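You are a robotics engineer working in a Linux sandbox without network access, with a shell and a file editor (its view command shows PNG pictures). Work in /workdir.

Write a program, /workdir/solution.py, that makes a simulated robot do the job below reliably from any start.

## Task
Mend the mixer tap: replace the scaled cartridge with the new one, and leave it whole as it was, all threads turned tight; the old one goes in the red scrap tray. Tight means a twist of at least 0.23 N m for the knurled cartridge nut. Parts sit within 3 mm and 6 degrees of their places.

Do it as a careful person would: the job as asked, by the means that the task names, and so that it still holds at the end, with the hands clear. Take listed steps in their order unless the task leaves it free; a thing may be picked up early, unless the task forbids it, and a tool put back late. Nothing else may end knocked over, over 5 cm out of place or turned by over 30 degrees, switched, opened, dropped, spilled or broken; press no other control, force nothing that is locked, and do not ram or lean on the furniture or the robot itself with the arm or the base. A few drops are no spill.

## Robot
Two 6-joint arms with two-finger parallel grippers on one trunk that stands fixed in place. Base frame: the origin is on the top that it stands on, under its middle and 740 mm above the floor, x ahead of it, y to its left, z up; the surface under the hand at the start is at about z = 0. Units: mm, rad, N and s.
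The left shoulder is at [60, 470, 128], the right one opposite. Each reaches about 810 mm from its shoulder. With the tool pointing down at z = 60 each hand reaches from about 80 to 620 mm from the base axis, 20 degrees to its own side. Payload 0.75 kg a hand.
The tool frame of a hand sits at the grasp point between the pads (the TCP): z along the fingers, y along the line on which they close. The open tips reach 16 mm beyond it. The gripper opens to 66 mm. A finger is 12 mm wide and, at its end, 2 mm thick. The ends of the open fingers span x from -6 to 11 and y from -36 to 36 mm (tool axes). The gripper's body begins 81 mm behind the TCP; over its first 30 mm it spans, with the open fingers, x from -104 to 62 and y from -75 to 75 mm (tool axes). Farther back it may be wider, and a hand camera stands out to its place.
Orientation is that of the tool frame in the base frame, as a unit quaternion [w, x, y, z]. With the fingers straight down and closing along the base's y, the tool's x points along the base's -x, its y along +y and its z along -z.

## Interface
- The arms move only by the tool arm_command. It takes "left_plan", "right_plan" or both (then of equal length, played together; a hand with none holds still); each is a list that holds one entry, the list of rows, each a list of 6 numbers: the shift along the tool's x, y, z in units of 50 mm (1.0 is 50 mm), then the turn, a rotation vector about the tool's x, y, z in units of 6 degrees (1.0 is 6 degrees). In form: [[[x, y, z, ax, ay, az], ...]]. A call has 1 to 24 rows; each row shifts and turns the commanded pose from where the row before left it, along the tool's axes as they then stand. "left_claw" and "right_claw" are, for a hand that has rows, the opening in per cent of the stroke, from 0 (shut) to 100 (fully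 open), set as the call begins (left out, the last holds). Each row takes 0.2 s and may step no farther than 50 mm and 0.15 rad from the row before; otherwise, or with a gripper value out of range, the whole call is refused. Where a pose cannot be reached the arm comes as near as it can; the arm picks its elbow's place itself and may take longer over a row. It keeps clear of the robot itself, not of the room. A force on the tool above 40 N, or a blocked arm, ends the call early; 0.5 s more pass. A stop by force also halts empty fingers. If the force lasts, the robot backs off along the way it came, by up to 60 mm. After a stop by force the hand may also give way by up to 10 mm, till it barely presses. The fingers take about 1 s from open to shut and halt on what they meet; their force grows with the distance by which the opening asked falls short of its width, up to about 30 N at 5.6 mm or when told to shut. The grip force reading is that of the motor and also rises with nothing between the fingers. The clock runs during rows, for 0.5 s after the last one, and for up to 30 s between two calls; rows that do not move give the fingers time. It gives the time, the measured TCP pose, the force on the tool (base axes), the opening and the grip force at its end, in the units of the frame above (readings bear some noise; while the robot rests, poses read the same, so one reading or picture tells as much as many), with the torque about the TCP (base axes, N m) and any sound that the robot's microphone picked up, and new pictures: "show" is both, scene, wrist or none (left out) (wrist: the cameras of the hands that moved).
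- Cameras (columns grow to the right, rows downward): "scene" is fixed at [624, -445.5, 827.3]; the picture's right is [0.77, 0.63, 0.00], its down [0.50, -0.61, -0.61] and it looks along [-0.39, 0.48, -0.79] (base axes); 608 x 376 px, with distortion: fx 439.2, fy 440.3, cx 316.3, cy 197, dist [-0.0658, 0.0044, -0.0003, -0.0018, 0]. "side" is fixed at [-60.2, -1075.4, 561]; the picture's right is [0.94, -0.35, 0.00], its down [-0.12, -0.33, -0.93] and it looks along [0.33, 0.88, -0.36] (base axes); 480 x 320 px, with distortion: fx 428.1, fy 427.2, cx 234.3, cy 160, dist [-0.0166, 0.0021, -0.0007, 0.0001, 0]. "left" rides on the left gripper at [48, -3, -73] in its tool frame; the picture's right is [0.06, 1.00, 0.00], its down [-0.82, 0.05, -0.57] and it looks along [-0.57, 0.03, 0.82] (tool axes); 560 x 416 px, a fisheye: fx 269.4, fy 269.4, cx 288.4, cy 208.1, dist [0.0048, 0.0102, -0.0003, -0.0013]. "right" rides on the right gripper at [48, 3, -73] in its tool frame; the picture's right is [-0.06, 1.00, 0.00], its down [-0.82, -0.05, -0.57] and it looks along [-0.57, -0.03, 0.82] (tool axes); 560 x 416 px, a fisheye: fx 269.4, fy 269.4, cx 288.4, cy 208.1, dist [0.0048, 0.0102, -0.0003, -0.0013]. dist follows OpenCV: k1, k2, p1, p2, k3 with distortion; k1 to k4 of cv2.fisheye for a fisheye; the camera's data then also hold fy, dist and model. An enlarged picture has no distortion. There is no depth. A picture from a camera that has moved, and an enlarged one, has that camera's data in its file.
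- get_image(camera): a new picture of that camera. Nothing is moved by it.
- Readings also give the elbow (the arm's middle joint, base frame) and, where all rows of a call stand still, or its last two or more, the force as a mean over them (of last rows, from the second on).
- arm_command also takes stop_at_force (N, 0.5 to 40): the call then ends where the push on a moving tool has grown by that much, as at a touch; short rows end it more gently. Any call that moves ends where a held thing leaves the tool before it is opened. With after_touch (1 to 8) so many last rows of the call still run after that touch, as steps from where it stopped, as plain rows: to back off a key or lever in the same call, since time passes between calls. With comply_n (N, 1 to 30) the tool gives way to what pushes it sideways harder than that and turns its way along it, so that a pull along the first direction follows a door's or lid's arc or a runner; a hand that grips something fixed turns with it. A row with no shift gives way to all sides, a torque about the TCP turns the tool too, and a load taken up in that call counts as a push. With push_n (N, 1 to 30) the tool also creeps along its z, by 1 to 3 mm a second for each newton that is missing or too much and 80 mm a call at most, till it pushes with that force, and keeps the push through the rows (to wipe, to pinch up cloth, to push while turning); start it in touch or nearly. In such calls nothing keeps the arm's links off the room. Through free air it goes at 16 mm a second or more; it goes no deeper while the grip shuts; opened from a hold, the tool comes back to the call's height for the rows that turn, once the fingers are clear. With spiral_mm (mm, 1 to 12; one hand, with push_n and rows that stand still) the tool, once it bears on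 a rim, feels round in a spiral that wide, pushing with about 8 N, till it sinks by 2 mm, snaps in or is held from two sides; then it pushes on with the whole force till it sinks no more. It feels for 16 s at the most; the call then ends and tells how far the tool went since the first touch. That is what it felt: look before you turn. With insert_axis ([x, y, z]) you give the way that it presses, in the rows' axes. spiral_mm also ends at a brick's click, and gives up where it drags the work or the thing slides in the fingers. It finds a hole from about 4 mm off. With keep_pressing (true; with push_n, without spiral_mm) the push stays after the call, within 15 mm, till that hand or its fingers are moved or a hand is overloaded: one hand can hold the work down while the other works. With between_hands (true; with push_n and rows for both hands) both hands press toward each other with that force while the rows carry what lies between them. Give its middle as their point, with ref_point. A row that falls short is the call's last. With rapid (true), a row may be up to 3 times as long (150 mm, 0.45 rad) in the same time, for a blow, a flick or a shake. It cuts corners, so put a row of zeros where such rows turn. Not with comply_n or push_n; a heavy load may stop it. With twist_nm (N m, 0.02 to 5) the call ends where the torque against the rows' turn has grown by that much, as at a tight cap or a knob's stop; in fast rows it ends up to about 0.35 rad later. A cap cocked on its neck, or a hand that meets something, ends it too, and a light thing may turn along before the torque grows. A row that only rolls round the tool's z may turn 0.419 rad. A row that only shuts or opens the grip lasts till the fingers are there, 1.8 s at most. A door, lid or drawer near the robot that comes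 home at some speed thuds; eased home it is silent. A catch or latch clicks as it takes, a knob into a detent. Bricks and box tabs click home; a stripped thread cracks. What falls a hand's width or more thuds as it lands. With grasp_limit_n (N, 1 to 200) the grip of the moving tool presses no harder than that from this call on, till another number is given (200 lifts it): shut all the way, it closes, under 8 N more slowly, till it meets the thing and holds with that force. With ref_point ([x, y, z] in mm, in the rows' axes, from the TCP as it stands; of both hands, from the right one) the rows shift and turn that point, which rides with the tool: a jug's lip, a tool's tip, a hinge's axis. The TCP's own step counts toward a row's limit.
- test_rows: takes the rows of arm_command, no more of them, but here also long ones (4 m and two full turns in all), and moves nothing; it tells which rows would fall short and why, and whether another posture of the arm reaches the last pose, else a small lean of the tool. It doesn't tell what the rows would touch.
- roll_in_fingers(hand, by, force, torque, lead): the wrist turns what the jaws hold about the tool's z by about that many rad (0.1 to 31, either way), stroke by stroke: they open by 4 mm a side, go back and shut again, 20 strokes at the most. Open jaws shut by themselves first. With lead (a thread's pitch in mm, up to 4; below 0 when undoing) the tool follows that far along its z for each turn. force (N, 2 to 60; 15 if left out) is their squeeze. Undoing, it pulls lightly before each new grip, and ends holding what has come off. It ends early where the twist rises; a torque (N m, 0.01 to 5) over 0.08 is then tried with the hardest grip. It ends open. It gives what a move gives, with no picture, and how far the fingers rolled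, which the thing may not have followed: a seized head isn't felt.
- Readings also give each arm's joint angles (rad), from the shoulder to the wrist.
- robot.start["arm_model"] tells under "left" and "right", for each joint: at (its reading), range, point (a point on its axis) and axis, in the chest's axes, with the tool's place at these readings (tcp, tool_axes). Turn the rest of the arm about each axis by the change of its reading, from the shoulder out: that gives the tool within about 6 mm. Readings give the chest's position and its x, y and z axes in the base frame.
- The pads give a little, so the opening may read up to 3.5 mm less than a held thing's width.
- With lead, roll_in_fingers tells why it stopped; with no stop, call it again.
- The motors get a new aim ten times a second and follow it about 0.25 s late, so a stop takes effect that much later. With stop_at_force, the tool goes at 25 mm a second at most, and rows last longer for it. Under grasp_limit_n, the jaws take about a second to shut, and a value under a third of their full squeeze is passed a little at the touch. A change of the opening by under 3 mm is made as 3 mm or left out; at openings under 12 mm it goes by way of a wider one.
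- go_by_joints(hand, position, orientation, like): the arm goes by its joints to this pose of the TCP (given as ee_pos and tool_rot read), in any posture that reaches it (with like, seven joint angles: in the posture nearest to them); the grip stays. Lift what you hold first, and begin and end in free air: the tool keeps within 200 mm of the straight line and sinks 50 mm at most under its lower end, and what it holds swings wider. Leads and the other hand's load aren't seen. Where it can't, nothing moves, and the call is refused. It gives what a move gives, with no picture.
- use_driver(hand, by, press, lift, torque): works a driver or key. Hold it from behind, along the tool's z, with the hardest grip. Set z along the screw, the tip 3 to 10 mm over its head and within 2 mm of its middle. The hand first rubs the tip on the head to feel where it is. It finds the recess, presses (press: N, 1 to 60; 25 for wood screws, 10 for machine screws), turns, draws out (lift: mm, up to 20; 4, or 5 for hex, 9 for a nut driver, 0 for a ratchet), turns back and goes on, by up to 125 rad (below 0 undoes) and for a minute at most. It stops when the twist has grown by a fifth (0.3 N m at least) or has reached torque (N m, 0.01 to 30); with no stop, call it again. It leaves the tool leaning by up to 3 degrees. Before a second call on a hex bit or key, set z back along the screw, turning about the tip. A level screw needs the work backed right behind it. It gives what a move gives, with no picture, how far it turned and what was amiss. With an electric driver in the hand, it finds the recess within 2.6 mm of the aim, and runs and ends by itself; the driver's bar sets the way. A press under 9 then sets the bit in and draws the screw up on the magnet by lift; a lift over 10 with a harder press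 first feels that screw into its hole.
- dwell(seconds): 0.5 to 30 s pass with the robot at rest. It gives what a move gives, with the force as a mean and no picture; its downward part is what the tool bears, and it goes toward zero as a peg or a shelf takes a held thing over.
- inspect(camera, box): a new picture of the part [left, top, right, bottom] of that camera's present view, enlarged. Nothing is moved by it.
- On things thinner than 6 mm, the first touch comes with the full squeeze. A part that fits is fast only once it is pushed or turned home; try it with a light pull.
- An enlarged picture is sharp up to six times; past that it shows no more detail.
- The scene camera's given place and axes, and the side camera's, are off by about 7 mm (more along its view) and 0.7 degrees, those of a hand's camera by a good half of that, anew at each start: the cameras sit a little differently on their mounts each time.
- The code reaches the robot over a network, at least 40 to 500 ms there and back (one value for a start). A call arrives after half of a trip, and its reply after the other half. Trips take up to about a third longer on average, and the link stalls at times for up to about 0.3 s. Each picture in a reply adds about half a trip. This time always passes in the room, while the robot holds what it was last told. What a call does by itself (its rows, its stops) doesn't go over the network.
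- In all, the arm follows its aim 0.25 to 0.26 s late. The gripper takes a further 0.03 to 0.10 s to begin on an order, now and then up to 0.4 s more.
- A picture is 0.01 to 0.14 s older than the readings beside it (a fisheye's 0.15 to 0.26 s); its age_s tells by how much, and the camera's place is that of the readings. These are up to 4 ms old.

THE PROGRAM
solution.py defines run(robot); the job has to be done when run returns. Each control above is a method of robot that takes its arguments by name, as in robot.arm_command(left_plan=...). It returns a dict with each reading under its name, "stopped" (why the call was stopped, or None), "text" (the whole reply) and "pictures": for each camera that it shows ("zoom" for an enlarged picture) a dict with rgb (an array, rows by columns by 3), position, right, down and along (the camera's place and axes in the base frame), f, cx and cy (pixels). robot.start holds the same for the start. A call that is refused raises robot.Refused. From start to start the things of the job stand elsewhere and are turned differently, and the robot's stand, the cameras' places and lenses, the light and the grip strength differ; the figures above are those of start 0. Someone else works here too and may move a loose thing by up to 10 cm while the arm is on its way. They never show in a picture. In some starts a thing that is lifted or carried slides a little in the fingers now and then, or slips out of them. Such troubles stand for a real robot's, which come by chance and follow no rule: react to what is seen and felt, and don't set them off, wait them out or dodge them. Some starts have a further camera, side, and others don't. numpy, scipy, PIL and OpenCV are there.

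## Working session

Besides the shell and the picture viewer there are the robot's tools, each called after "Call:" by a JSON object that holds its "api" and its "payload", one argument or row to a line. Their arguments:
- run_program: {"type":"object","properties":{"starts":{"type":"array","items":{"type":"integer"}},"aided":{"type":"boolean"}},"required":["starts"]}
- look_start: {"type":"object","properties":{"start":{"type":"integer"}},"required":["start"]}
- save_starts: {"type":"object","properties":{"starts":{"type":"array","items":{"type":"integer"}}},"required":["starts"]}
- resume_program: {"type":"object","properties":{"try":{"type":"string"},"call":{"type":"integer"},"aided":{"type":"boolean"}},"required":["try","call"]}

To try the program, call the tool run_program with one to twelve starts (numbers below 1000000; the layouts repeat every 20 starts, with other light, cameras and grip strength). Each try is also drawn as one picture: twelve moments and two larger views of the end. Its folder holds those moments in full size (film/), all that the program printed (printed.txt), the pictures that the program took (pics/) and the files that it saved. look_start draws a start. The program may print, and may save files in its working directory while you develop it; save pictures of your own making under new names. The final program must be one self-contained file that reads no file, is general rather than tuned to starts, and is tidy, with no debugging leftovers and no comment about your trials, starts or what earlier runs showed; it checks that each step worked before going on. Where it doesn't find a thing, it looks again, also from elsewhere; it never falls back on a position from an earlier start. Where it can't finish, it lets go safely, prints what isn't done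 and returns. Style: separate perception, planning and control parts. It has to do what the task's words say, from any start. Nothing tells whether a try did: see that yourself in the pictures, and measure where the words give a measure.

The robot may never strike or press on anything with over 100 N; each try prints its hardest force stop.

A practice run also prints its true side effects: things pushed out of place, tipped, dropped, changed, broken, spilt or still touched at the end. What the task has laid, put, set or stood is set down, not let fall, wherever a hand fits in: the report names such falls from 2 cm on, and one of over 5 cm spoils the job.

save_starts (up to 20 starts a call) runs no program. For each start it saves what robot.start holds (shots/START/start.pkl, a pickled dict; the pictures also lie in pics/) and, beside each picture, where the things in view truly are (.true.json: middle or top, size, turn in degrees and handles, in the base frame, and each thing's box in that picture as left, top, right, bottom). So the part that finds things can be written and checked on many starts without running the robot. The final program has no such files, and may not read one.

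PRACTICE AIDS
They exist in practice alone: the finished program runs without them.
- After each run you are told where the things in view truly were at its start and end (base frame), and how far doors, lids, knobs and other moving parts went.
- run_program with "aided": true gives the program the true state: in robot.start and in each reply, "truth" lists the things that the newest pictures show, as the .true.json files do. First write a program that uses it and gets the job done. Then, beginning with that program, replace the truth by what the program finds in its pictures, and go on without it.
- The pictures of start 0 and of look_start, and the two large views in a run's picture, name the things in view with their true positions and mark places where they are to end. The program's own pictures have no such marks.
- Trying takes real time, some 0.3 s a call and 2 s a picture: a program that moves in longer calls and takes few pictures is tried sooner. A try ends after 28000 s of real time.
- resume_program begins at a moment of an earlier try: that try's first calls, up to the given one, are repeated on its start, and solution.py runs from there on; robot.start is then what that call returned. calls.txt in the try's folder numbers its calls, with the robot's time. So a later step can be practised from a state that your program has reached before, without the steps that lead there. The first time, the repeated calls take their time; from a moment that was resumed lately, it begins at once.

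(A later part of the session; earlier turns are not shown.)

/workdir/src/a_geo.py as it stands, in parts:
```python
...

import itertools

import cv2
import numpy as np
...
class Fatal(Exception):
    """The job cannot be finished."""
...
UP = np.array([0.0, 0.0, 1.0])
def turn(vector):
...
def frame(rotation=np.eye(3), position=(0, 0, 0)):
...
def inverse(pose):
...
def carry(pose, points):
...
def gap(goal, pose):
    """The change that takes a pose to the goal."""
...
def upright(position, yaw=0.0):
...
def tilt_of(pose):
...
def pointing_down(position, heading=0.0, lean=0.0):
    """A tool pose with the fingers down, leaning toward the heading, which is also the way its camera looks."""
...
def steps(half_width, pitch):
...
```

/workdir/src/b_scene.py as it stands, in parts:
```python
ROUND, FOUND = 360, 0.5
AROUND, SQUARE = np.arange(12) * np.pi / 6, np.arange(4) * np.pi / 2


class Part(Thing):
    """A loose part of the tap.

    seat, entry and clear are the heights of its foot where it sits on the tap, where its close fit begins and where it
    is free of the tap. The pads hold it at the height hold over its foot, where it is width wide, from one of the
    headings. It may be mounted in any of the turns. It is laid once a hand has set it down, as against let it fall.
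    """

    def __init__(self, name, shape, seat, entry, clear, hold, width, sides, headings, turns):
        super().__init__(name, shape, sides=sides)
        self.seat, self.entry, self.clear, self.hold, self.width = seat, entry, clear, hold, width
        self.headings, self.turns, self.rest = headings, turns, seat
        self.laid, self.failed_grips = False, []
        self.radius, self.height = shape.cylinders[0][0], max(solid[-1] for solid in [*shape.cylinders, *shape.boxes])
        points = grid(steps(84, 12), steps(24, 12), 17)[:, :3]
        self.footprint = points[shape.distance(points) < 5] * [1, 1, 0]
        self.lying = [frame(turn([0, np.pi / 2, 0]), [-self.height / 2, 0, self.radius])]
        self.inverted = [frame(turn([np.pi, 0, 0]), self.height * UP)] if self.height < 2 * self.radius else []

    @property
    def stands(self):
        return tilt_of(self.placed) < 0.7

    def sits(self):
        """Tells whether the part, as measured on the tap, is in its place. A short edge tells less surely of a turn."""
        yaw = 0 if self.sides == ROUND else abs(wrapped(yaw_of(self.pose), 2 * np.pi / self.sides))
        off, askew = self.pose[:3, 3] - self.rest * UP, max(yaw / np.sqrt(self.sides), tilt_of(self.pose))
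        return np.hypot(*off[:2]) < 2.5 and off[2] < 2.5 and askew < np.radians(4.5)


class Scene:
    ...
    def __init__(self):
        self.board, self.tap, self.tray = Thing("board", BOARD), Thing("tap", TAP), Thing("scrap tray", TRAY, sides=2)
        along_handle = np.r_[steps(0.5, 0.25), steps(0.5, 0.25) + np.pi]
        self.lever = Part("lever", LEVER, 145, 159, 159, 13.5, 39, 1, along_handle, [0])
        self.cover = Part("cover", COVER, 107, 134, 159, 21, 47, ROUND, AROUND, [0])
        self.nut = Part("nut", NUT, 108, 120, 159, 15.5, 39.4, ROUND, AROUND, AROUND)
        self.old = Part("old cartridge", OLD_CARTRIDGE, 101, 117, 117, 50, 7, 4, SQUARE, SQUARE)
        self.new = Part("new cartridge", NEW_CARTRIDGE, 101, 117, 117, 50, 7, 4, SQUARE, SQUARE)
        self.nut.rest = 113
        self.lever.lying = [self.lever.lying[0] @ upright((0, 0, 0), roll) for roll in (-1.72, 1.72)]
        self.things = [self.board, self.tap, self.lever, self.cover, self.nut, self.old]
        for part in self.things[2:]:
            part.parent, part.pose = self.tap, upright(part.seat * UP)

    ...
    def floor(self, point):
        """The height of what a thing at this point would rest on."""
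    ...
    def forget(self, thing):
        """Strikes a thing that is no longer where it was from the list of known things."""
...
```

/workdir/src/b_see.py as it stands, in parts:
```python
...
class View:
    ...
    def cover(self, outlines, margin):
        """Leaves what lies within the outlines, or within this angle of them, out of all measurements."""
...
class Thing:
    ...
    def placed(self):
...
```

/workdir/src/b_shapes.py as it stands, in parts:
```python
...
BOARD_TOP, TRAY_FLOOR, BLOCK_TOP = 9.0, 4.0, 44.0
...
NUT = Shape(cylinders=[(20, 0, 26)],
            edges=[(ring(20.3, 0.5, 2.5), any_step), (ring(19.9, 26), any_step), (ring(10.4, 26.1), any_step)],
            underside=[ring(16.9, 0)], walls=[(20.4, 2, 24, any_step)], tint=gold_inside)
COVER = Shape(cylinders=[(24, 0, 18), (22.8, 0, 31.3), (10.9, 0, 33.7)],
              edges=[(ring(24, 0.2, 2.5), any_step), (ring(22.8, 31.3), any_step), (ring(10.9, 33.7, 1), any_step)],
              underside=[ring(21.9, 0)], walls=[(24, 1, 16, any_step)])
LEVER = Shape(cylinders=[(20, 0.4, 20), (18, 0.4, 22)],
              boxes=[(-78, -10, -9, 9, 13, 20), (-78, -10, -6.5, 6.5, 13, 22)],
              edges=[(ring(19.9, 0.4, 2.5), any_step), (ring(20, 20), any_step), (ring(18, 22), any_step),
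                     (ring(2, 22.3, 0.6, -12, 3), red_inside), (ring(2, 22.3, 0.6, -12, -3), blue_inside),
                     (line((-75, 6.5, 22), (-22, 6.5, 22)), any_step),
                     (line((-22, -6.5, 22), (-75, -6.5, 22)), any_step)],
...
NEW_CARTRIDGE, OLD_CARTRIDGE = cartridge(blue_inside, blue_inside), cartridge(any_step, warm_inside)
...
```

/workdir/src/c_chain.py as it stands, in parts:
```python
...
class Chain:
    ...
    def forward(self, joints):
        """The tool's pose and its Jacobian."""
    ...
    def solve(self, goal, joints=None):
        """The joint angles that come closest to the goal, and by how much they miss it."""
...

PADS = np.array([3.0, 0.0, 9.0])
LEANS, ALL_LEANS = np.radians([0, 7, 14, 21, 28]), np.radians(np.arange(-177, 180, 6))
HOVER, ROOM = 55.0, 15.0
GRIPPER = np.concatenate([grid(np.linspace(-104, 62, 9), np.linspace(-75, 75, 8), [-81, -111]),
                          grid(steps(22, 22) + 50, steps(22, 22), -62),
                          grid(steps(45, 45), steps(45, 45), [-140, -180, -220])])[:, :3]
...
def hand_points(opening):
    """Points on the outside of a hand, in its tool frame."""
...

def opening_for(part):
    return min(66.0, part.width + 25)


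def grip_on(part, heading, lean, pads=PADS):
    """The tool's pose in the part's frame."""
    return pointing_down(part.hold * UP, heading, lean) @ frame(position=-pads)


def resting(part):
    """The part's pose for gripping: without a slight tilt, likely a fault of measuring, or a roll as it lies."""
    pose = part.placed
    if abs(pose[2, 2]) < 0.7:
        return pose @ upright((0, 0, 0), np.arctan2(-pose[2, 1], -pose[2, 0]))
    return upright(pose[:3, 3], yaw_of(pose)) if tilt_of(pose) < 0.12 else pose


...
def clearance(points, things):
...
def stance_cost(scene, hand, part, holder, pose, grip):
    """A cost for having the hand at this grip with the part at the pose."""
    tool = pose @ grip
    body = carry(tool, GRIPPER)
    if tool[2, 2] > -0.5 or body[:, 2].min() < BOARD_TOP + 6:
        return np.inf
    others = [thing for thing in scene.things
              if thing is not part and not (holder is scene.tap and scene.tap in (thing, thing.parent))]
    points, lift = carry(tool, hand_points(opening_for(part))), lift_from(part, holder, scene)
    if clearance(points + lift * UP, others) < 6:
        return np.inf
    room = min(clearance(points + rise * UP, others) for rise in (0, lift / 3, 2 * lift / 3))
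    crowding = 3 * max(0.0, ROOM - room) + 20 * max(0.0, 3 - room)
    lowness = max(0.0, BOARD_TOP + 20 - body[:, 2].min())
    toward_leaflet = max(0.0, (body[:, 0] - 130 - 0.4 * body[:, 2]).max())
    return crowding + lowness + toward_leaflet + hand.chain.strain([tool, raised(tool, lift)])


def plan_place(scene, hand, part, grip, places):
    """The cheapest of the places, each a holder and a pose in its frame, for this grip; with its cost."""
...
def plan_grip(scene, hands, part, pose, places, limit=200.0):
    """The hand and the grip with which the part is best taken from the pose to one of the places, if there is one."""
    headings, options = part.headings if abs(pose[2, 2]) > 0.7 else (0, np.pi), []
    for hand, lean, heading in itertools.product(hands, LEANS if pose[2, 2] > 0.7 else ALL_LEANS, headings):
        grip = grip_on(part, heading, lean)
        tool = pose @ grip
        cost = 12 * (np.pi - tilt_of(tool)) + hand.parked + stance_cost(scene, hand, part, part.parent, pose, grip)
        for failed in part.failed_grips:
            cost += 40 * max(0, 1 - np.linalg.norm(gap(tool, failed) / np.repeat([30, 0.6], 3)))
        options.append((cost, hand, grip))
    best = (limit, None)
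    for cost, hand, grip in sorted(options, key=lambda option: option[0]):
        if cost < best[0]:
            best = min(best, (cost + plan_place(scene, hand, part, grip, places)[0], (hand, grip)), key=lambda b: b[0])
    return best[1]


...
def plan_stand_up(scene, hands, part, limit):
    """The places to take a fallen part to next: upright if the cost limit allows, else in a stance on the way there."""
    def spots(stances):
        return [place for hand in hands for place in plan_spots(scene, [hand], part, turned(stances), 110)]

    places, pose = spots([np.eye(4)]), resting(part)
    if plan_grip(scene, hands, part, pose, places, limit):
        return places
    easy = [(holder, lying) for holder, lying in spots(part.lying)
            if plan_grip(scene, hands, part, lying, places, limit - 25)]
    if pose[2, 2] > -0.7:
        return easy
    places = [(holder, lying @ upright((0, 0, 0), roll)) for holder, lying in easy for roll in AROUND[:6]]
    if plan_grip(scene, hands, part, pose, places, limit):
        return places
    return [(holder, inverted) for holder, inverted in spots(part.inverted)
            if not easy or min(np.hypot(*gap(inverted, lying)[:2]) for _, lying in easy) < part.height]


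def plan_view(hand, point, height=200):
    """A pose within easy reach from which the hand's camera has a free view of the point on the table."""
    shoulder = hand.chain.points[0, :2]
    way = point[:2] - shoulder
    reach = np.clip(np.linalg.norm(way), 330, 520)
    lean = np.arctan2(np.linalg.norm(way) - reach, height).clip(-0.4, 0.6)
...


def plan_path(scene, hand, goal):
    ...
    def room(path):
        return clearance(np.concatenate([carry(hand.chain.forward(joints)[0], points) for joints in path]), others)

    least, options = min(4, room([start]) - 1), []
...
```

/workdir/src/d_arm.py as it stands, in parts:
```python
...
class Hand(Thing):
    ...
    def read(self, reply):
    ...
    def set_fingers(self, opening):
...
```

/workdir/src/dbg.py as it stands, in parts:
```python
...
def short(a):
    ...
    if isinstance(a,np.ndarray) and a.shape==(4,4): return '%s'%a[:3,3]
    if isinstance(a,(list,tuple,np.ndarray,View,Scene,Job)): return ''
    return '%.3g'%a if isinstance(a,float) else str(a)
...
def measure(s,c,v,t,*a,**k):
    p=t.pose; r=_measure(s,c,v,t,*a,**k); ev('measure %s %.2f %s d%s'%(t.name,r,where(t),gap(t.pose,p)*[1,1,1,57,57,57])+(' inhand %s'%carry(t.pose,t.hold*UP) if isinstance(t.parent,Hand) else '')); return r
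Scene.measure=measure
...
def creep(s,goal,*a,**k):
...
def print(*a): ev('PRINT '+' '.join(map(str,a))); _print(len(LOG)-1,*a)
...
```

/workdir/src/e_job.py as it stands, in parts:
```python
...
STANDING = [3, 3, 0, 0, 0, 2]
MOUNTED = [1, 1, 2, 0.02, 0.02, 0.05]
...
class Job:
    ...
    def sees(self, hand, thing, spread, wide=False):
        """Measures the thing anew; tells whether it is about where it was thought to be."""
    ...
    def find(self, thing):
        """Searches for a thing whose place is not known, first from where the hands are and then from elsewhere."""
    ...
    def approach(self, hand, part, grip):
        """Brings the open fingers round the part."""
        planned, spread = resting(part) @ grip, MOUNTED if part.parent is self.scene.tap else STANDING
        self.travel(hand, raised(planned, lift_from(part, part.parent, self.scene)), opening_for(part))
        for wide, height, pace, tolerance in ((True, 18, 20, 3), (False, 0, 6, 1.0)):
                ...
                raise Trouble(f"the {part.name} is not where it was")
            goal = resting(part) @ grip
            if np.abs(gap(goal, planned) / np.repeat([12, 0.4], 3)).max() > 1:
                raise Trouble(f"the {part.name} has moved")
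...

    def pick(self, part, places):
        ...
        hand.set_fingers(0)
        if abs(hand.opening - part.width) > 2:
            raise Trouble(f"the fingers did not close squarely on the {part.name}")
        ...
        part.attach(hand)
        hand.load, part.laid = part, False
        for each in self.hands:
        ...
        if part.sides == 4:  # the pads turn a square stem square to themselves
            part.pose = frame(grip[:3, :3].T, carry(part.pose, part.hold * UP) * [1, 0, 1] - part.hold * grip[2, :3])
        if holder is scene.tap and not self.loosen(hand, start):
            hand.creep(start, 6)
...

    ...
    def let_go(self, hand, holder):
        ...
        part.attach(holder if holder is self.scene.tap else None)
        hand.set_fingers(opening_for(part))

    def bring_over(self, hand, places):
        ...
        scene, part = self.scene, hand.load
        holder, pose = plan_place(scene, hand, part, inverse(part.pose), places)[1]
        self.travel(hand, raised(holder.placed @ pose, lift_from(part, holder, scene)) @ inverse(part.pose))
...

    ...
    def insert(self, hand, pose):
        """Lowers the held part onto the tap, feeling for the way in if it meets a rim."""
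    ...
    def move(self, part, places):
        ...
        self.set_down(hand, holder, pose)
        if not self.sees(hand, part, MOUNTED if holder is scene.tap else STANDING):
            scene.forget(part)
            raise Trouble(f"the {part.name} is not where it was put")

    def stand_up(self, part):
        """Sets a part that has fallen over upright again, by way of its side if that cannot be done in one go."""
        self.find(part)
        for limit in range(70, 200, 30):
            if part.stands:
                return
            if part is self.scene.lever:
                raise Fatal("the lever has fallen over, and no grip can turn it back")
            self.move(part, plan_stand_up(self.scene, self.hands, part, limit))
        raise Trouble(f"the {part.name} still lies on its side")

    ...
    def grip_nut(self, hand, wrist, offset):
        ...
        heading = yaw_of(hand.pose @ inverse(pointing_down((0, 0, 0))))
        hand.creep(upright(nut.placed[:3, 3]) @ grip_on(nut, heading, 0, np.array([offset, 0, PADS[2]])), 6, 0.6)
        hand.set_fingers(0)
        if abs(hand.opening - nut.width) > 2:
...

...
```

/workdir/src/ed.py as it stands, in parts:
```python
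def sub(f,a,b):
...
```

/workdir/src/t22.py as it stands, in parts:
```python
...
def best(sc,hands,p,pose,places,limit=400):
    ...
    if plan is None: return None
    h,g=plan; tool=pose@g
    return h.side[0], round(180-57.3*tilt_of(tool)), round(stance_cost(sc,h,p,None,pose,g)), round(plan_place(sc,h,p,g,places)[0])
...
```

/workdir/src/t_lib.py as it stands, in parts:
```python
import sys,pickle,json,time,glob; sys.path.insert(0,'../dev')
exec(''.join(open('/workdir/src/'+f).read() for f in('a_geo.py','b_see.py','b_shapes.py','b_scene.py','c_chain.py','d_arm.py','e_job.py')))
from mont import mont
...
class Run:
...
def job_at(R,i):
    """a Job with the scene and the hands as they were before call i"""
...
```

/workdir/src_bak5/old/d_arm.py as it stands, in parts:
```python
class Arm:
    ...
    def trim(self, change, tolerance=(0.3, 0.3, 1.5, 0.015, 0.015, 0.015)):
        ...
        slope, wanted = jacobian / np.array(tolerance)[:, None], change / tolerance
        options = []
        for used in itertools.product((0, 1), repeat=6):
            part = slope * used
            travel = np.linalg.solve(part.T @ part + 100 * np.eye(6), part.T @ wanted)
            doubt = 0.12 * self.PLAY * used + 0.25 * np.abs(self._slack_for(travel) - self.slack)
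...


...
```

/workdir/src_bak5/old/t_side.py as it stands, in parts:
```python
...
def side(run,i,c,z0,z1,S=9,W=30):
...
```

```bash
cd /workdir/src; python3 - <<'EOF'
from ed import sub
sub('a_geo.py','import itertools\n','import itertools\nfrom collections import namedtuple\n')
s=open('b_scene.py').read()
a=s.index('class Part(Thing):'); b=s.index('        self.radius, self.height =')
s=s[:a]+'''# A place where the pads may hold a part: its pose in the part's frame, the width there, and the hand's headings.
Hold = namedtuple("Hold", "pose width headings")


class Part(Thing):
    """A loose part of the tap.

    seat, entry and clear are the heights of its foot where it sits on the tap, where its close fit begins and where it
    is free of the tap. It may be mounted in any of the turns. The first of its holds is the one for mounting, and width
    is that of the hold last used. It is laid once a hand has set it down, as against let it fall. lying and inverted
    are the stances in which it may land, righted those in which it may be let go so as to stand on its foot again.
    """

    def __init__(self, name, shape, seat, entry, clear, sides, turns, holds):
        super().__init__(name, shape, sides=sides)
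        self.seat, self.entry, self.clear, self.rest, self.turns = seat, entry, clear, seat, turns
        self.holds, self.width, self.laid, self.failed_grips = holds, holds[0].width, False, []
'''+s[b:]
a=s.index('        along_handle = np.r_'); b=s.index('        self.things = [self.board, self.tap, self.lever')
s=s[:a]+'''        hub = Hold(upright(13.5 * UP), 39, np.r_[steps(0.5, 0.25), steps(0.5, 0.25) + np.pi])
        handle = [Hold(upright([-66, 0, 12.5]), 18, ENDWISE), Hold(frame(turn([np.pi / 2, 0, 0]), [-36, 0, 17.5]), 9, ENDWISE)]
        stem = Hold(upright(50 * UP), 7, SQUARE)
        self.lever = Part("lever", LEVER, 145, 159, 159, 1, [0], [hub, *handle])
        self.cover = Part("cover", COVER, 107, 134, 159, ROUND, [0], [Hold(upright(21 * UP), 47, AROUND)])
        self.nut = Part("nut", NUT, 108, 120, 159, ROUND, AROUND, [Hold(upright(15.5 * UP), 39.4, AROUND)])
        self.old = Part("old cartridge", OLD_CARTRIDGE, 101, 117, 117, 4, SQUARE, [stem])
        self.new = Part("new cartridge", NEW_CARTRIDGE, 101, 117, 117, 4, SQUARE, [stem])
        self.nut.rest = 113
        self.lever.lying = [self.lever.lying[0] @ upright((0, 0, 0), roll) for roll in (-1.72, 1.72)]
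        self.lever.righted = [frame(turn(tilt), 20 * np.sin(np.linalg.norm(tilt)) * UP)
                              for tilt in ([0, 0.96, 0], [0.7, 0, 0], [-0.7, 0, 0])]
'''+s[b:]
open('b_scene.py','w').write(s)
sub('b_scene.py','AROUND, SQUARE = np.arange(12) * np.pi / 6, np.arange(4) * np.pi / 2\n\n','AROUND, SQUARE, ENDWISE = (np.arange(count) * 2 * np.pi / count for count in (12, 4, 2))\n')
sub('b_scene.py','''if self.height < 2 * self.radius else []
''','''if self.height < 2 * self.radius else []
        self.righted = [np.eye(4)]
''')
sub('c_chain.py','''def opening_for(part):
    return min(66.0, part.width + 25)


def grip_on(part, heading, lean, pads=PADS):
    """The tool's pose in the part's frame."""
    return pointing_down(part.hold * UP, heading, lean) @ frame(position=-pads)
''','''def opening_for(width):
    return min(66.0, width + 25)


def grip_on(hold, heading, lean, pads=PADS):
    return Grip(hold.pose @ pointing_down((0, 0, 0), heading, lean) @ frame(position=-pads), hold.width)


def grips_on(part, pose):
    """The grips worth trying on the part at this pose."""
    holds, leans = (part.holds[:1], LEANS) if pose[2, 2] > 0.7 else (part.holds, ALL_LEANS)
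    return [grip_on(hold, heading, lean) for hold in holds for lean in leans
            for heading in (hold.headings if abs(pose[2, 2]) > 0.7 else ENDWISE)]
''')
sub('c_chain.py','''PADS = np.array([3.0, 0.0, 9.0])
''','''# The tool's pose in a part's frame, and the part's width between the pads.
Grip = namedtuple("Grip", "pose width")

PADS = np.array([3.0, 0.0, 9.0])
''')
sub('c_chain.py','if abs(pose[2, 2]) < 0.7:\n        return pose @','if abs(pose[2, 2]) < 0.7 and part.sides > 1:\n        return pose @')
sub('c_chain.py','''    tool = pose @ grip
    body = carry(tool, GRIPPER)
    if tool[2, 2] > -0.5 or''','''    tool = pose @ grip.pose
    body = carry(tool, GRIPPER)
    if tool[2, 2] > 0 or''')
sub('c_chain.py','hand_points(opening_for(part))), lift_from','hand_points(opening_for(grip.width))), lift_from')
sub('c_chain.py','''    lowness = max(0.0, BOARD_TOP + 20 - body[:, 2].min())
''','''    lowness = max(0.0, BOARD_TOP + 20 - body[:, 2].min())
    lowness += 20 * max(0.0, scene.floor(pose[:3, 3] * [1, 1, 0]) - 1 - points[:, 2].min())
''')
sub('c_chain.py','''    headings, options = part.headings if abs(pose[2, 2]) > 0.7 else (0, np.pi), []
    for hand, lean, heading in itertools.product(hands, LEANS if pose[2, 2] > 0.7 else ALL_LEANS, headings):
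        grip = grip_on(part, heading, lean)
        tool = pose @ grip
''','''    options = []
    for hand, grip in itertools.product(hands, grips_on(part, pose)):
        tool = pose @ grip.pose
''')
s=open('c_chain.py').read()
a=s.index('    places, pose = spots([np.eye(4)]), resting(part)'); b=s.index('def plan_view')
s=s[:a]+'''    def feasible(pose, places, limit):
        return plan_grip(scene, hands, part, pose, places, limit) is not None

    places, pose = spots(part.righted), resting(part)
    if feasible(pose, places, limit):
        return places
    inverted = pose[2, 2] < -0.7
    stances = part.inverted if inverted and part is scene.lever else part.lying
    easy = [(holder, between) for holder, between in spots(stances) if feasible(between, places, limit - 25)]
    if not inverted or part is scene.lever:
        return easy
    places = [(holder, lying @ upright((0, 0, 0), roll)) for holder, lying in easy for roll in AROUND[:6]]
    if feasible(pose, places, limit):
        return places
    return [(holder, between) for holder, between in spots(part.inverted)
            if not easy or min(np.hypot(*gap(between, lying)[:2]) for _, lying in easy) < part.height]


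'''+s[b:]
open('c_chain.py','w').write(s)
sub('c_chain.py','''        return clearance(np.concatenate([carry(hand.chain.forward(joints)[0], points) for joints in path]), others)
''','''        swept = np.concatenate([carry(hand.chain.forward(joints)[0], points) for joints in path])
        return min(clearance(swept, others), swept[:, 2].min() - BOARD_TOP)
''')
sub('e_job.py','planned, spread = resting(part) @ grip,','planned, spread = resting(part) @ grip.pose,')
sub('e_job.py','self.scene)), opening_for(part))','self.scene)), opening_for(grip.width))')
sub('e_job.py','goal = resting(part) @ grip\n','goal = resting(part) @ grip.pose\n')
sub('e_job.py','if abs(hand.opening - part.width) > 2:','if abs(hand.opening - grip.width) > 2:')
sub('e_job.py','hand.load, part.laid = part, False','hand.load, part.width, part.laid = part, grip.width, False')
sub('e_job.py','''            part.pose = frame(grip[:3, :3].T, carry(part.pose, part.hold * UP) * [1, 0, 1] - part.hold * grip[2, :3])
''','''            stem, square = part.holds[0].pose[:3, 3], grip.pose[:3, :3].T
            part.pose = frame(square, carry(part.pose, stem) * [1, 0, 1] - square @ stem)
''')
sub('e_job.py','hand.set_fingers(opening_for(part))','hand.set_fingers(opening_for(part.width))')
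sub('e_job.py','plan_place(scene, hand, part, inverse(part.pose), places)','plan_place(scene, hand, part, Grip(inverse(part.pose), part.width), places)')
sub('e_job.py','''        if not self.sees(hand, part, MOUNTED if holder is scene.tap else STANDING):
            scene.forget(part)
''','''        if 0.1 < tilt_of(pose) < 1.4:  # let go on its edge, the part drops onto its foot and is sought anew
            scene.forget(part)
        elif not self.sees(hand, part, MOUNTED if holder is scene.tap else STANDING):
            scene.forget(part)
''')
sub('e_job.py','''by way of its side if that cannot be done in one go."""
        self.find(part)
        for limit in range(70, 200, 30):
            if part.stands:
                return
            if part is self.scene.lever:
                raise Fatal("the lever has fallen over, and no grip can turn it back")
''','''in several moves if that cannot be done in one."""
        for limit in range(70, 200, 30):
            self.find(part)
            if part.stands:
                return
''')
sub('e_job.py','''        hand.creep(upright(nut.placed[:3, 3]) @ grip_on(nut, heading, 0, np.array([offset, 0, PADS[2]])), 6, 0.6)
''','''        grip = grip_on(nut.holds[0], heading, 0, np.array([offset, 0, PADS[2]]))
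        hand.creep(upright(nut.placed[:3, 3]) @ grip.pose, 6, 0.6)
''')
sub('dbg.py','carry(t.pose,t.hold*UP)','carry(t.pose,t.holds[0].pose[:3,3])')
sub('dbg.py',"    if isinstance(a,(list,tuple","    if isinstance(a,Grip): return 'w%.0f z%s'%(a.width,a.pose[:3,2])\n    if isinstance(a,(list,tuple")
sub('t21.py','pose@g)','pose@g.pose)'); sub('t22.py','tool=pose@g','tool=pose@g.pose')
EOF
grep -n "\.hold\b\|\.headings" *.py | grep -v "^t\|^x\|^k"; cat > t23.py <<'EOF'
from t_lib import *
from multiprocessing import Pool
# planning for a fallen lever at random poses
CASES=[('39_91',420),('39_88',420),('39_84',420),('39_86',420),('44_97',410),('44_99',440)]
def one(seed):
    rng=np.random.default_rng(seed); n,i=CASES[seed%6]; R=Run(n); J=job_at(R,i); sc=J.scene
    for h in J.hands: h.load=None
    p=sc.lever; sc.forget(p); sc.cover.parent,sc.cover.pose=sc.tap,upright(107*UP)
    st=(p.inverted*2+p.lying)[seed%4]
    while True:
        xy=rng.uniform([-130,-30],[120,280]); p.pose=upright([*xy,9],rng.uniform(0,6.3))@st
        if clearance(carry(p.pose,[[x,0,11] for x in (0,-30,-60)]),sc.things)>20: break
    sc.things.append(p); out=f'{seed} t{57.3*tilt_of(p.pose):.0f} {xy.round()} '; t0=time.process_time()
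    for k in range(5):
        if tilt_of(p.pose)<1.4: break
        places=plan_stand_up(sc,J.hands,p,70+30*k)
        pose=resting(p); plan=plan_grip(sc,J.hands,p,pose,places)
        if plan is None: out+='NONE %d'%len(places); continue
        h,g=plan; c=stance_cost(sc,h,p,None,pose,g); c2,(ho,po)=plan_place(sc,h,p,g,places); p.pose=ho.placed@po
        out+=f'| {h.side[0]} w{g.width} {180-57.3*tilt_of(pose@g.pose):.0f}>{180-57.3*tilt_of(p.pose@g.pose):.0f}deg c{c:.0f}+{c2:.0f} -> t{57.3*tilt_of(p.pose):.0f} {p.pose[:2,3].round()}'
    return out+f' cpu {time.process_time()-t0:.0f}'
if __name__=='__main__':
    for o in Pool(2).imap(one,range(int(sys.argv[1]),int(sys.argv[2]))): print(o,flush=True)
EOF
time python3 t23.py 0 12
```

```text
c_chain.py:99:            for heading in (hold.headings if abs(pose[2, 2]) > 0.7 else ENDWISE)]
0 t180 [-126.  222.] | l w39 3>3deg c0+1 -> t180 [-40. 220.]| r w18 39>86deg c11+7 -> t55 [-40. 220.] cpu 57
1 t180 [ -2. 265.] | l w18 39>86deg c9+8 -> t55 [-40. 200.] cpu 5
2 t90 [-107.  156.] | l w9 0>50deg c2+1 -> t40 [-40. 200.] cpu 2
3 t90 [-109.   43.] | l w9 30>53deg c8+11 -> t40 [-40. 200.] cpu 2
4 t180 [106. 129.] | l w18 39>86deg c9+11 -> t55 [-40. 200.] cpu 5
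5 t180 [ 71. 220.] | l w39 3>3deg c2+1 -> t180 [-40. 200.]| l w18 39>86deg c9+8 -> t55 [-40. 200.] cpu 56
6 t90 [-36. 276.] | l w9 0>50deg c0+0 -> t40 [-40. 220.] cpu 1
7 t90 [ 26. 248.] | l w9 0>50deg c2+0 -> t40 [-40. 200.] cpu 1
8 t180 [-48. 276.] | l w39 3>3deg c1+1 -> t180 [-40. 220.]| l w18 39>86deg c9+8 -> t55 [-40. 200.] cpu 58
9 t180 [88. 59.] | l w39 21>21deg c41+1 -> t180 [-40. 200.]| l w18 39>86deg c9+8 -> t55 [-40. 200.] cpu 58
10 t90 [109.  34.] | l w9 0>50deg c58+5 -> t40 [-40. 220.] cpu 1
11 t90 [-98. 125.] | l w9 6>50deg c1+0 -> t40 [-40. 220.] cpu 1
real	2m13.228s
user	4m10.908s
sys	0m0.401s
```

```bash
cd /workdir/src; cat > /tmp/s.py <<'EOF'
import sys; sys.path.insert(0,'/workdir/src')
from t_lib import *
R=Run('39_91'); J=job_at(R,420); c=J.hands[0].chain
print(carry(inverse(c.tool),c.points)); print(c.axes@c.tool[:3,:3]); print(c.low,c.high)
for hd in (-1.2,-0.8,-0.4):
  g=pointing_down([-40,200,92],hd,1.5); q,m=c.solve(g); print(q,m)
EOF
python3 /tmp/s.py; cat x5.py | head -30; ls ../runs/033_*/ -d; sed -n 30,45p ../runs/033_start46/calls.txt | tr '\n' ';'
```

```text
[[ 221.6   400.94  220.11]
 [ 221.98  401.67  172.12]
 [ 130.3   235.89  -68.08]
 [  43.35   78.67 -155.88]
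 [  -0.12    0.05 -199.83]
 [  -0.05    0.05  -95.01]]
[[-0.01 -0.02  1.  ]
 [-0.88  0.48  0.  ]
 [-0.88  0.48  0.  ]
 [ 0.43  0.79  0.44]
 [-0.88  0.48  0.  ]
 [-0.   -0.   -1.  ]]
[-2.95 -0.2   0.38 -2.95 -1.73 -2.95] [2.95 1.12 2.76 2.95 2.1  2.95]
[ 0.97  0.26  2.76 -0.34 -1.36  0.06] 57.90936809608944
[ 1.75  0.2   2.76 -2.11  1.36  2.95] 22.05852095255648
[ 1.87  0.27  2.6  -1.66  1.45  2.85] 0.032313524008164916

NAMES={'lever':'mixer lever','cover':'cartridge cover','nut':'knurled cartridge nut','old cartridge':'scaled cartridge','new cartridge':'new cartridge'}
def tru(name):
    for l in LOG[::-1][:3]:
        for x in l[2].get('truth',[]):
            if x['name']==NAMES[name]: return x
def jobrun(self):
    scene=self.scene; self.survey(); self.find(scene.tray); self.find(scene.new); rng=np.random.default_rng(int(abs(self.robot.start['left_ee_pos'][0])*100))
    for part in (scene.lever,scene.cover,scene.nut,scene.old,scene.new):
        def one():
            self.find(part)
            if part is scene.nut: self.unscrew()
            places=[(scene.tap,upright(part.seat*UP,y)) for y in part.turns] if part is scene.new else [(scene.tray,raised(s,4)) for s in turned([np.eye(4)])] if part is scene.old else plan_spots(scene,self.hands,part,turned([np.eye(4)],part.turns))
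            hand=self.pick(part,places); holder,pose=plan_place(scene,hand,part,inverse(part.pose),places)[1]
            path=plan_path(scene,hand,raised(holder.placed@pose,lift_from(part,holder,scene))@inverse(part.pose))
            k=max(1,int(len(path)*(rng.uniform(.05,.6) if part is scene.new else rng.uniform(.2,.9)))); hand.follow(path[:k]); at=part.placed[:3,3]
            hand.load=None; scene.forget(part); hand.follow(path[k:k+4],66); hand.creep(raised(hand.pose,max(10,200-hand.pose[2,3])),40); self.robot.dwell(seconds=3)
            self.robot.get_image(camera='scene'); t=tru(part.name)
            if t is None: self.travel(hand,plan_view(hand,at)); self.look(hand); t=tru(part.name)
            if t is None: _print(part.name,'from',at,'lost'); return
            p=carry(hand.base,t['centre']); I=[]
            for hand,dh in((self.hand_near(p),0),(self.hand_near(p),1.6)):
                g=plan_view(hand,p); g=frame(turn(dh*UP)@g[:3,:3],g[:3,3]) if abs(g[2,2])>.97 else g
                self.travel(hand,g,66); self.look(hand); hand.close_view(p,90 if part is scene.lever else 60); I.append(len(LOG)-1)
            t=tru(part.name) or t; _print(part.name[:5],at.round(),'->',carry(hand.base,t['centre']).round(),'tilt',t['tilt'],t['foot_top_z'],I)
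            part.pose=upright([p[0],p[1],9]); scene.things.append(part)
        self.attempt(one)
Job.run=jobrun
../runs/033_start41/
../runs/033_start43/
../runs/033_start45/
../runs/033_start46/
../runs/033_start50/
../runs/033_start52/
../runs/033_start55/
../runs/033_start56/
../runs/033_start57/
../runs/033_start58/
30 48.7 s arm_command;31 52.4 s dwell;32 52.6 s get_image;33 55.0 s arm_command;34 56.4 s dwell;35 56.6 s get_image;36 57.0 s inspect;37 60.9 s arm_command;38 62.2 s dwell;39 62.4 s get_image;40 62.8 s inspect;41 68.8 s arm_command;42 71.3 s arm_command;43 72.7 s dwell;44 72.8 s get_image;45 73.2 s inspect;
```

```bash
cd /workdir; ls; ls src src_bak5; wc -l src/*.py src_bak5/final.py; ls runs | tail -20
```

```text
dev
pics
runs
shots
solution.py
src
src_bak1
src_bak2
src_bak3
src_bak4
src_bak5
start0
v
src:
a_geo.py
b_scene.py
b_see.py
b_shapes.py
c_chain.py
crop.py
d_arm.py
dbg.py
e_job.py
ed.py
fo.py
k1.py
k2.py
k3.py
k4.py
lg.py
mk.sh
mx.sh
old
rep.py
sh.py
t1.py
t10.py
t11.py
t12.py
t13.py
t14.py
t15.py
t16.py
t17.py
t18.py
t19.py
t2.py
t20.py
t21.py
t22.py
t23.py
t3.py
t4.py
t5.py
t6.py
t7.py
t8.py
t9.py
t_lib.py
tr.py
tt.sh
x1.py
x2.py
x3.py
x4.py
x5.py
x6.py

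src_bak5:
a_geo.py
b_scene.py
b_see.py
b_shapes.py
c_chain.py
crop.py
d_arm.py
dbg.py
e_job.py
ed.py
final.py
fo.py
k1.py
k2.py
k3.py
k4.py
lg.py
mk.sh
mx.sh
old
rep.py
sh.py
t1.py
t10.py
t11.py
t12.py
t13.py
t14.py
t15.py
t16.py
t17.py
t18.py
t19.py
t2.py
t20.py
t21.py
t22.py
t3.py
t4.py
t5.py
t6.py
t7.py
t8.py
t9.py
t_lib.py
tr.py
tt.sh
x1.py
x2.py
x3.py
x4.py
x5.py
x6.py
   100 src/a_geo.py
   196 src/b_scene.py
   271 src/b_see.py
    82 src/b_shapes.py
   241 src/c_chain.py
    11 src/crop.py
   194 src/d_arm.py
    81 src/dbg.py
   483 src/e_job.py
     2 src/ed.py
     8 src/fo.py
    16 src/k1.py
     5 src/k2.py
    15 src/k3.py
    12 src/k4.py
     5 src/lg.py
    12 src/rep.py
     8 src/sh.py
     8 src/t1.py
    12 src/t10.py
    13 src/t11.py
     6 src/t12.py
    22 src/t13.py
     9 src/t14.py
    11 src/t15.py
    12 src/t16.py
    26 src/t17.py
    24 src/t18.py
     9 src/t19.py
    15 src/t2.py
     8 src/t20.py
    28 src/t21.py
    25 src/t22.py
    23 src/t23.py
    14 src/t3.py
    13 src/t4.py
    10 src/t5.py
     9 src/t6.py
    21 src/t7.py
    12 src/t8.py
    36 src/t9.py
    60 src/t_lib.py
     8 src/tr.py
    25 src/x1.py
    21 src/x2.py
    28 src/x3.py
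    14 src/x4.py
    28 src/x5.py
    24 src/x6.py
  1541 src_bak5/final.py
  3857 total
045_start46
045_start50
045_start52
045_start55
046_start108
046_start109
046_start110
046_start111
046_start112
046_start113
046_start114
046_start115
046_start116
046_start117
046_start118
046_start119
047_start109
047_start110
047_start114
047_start115
```

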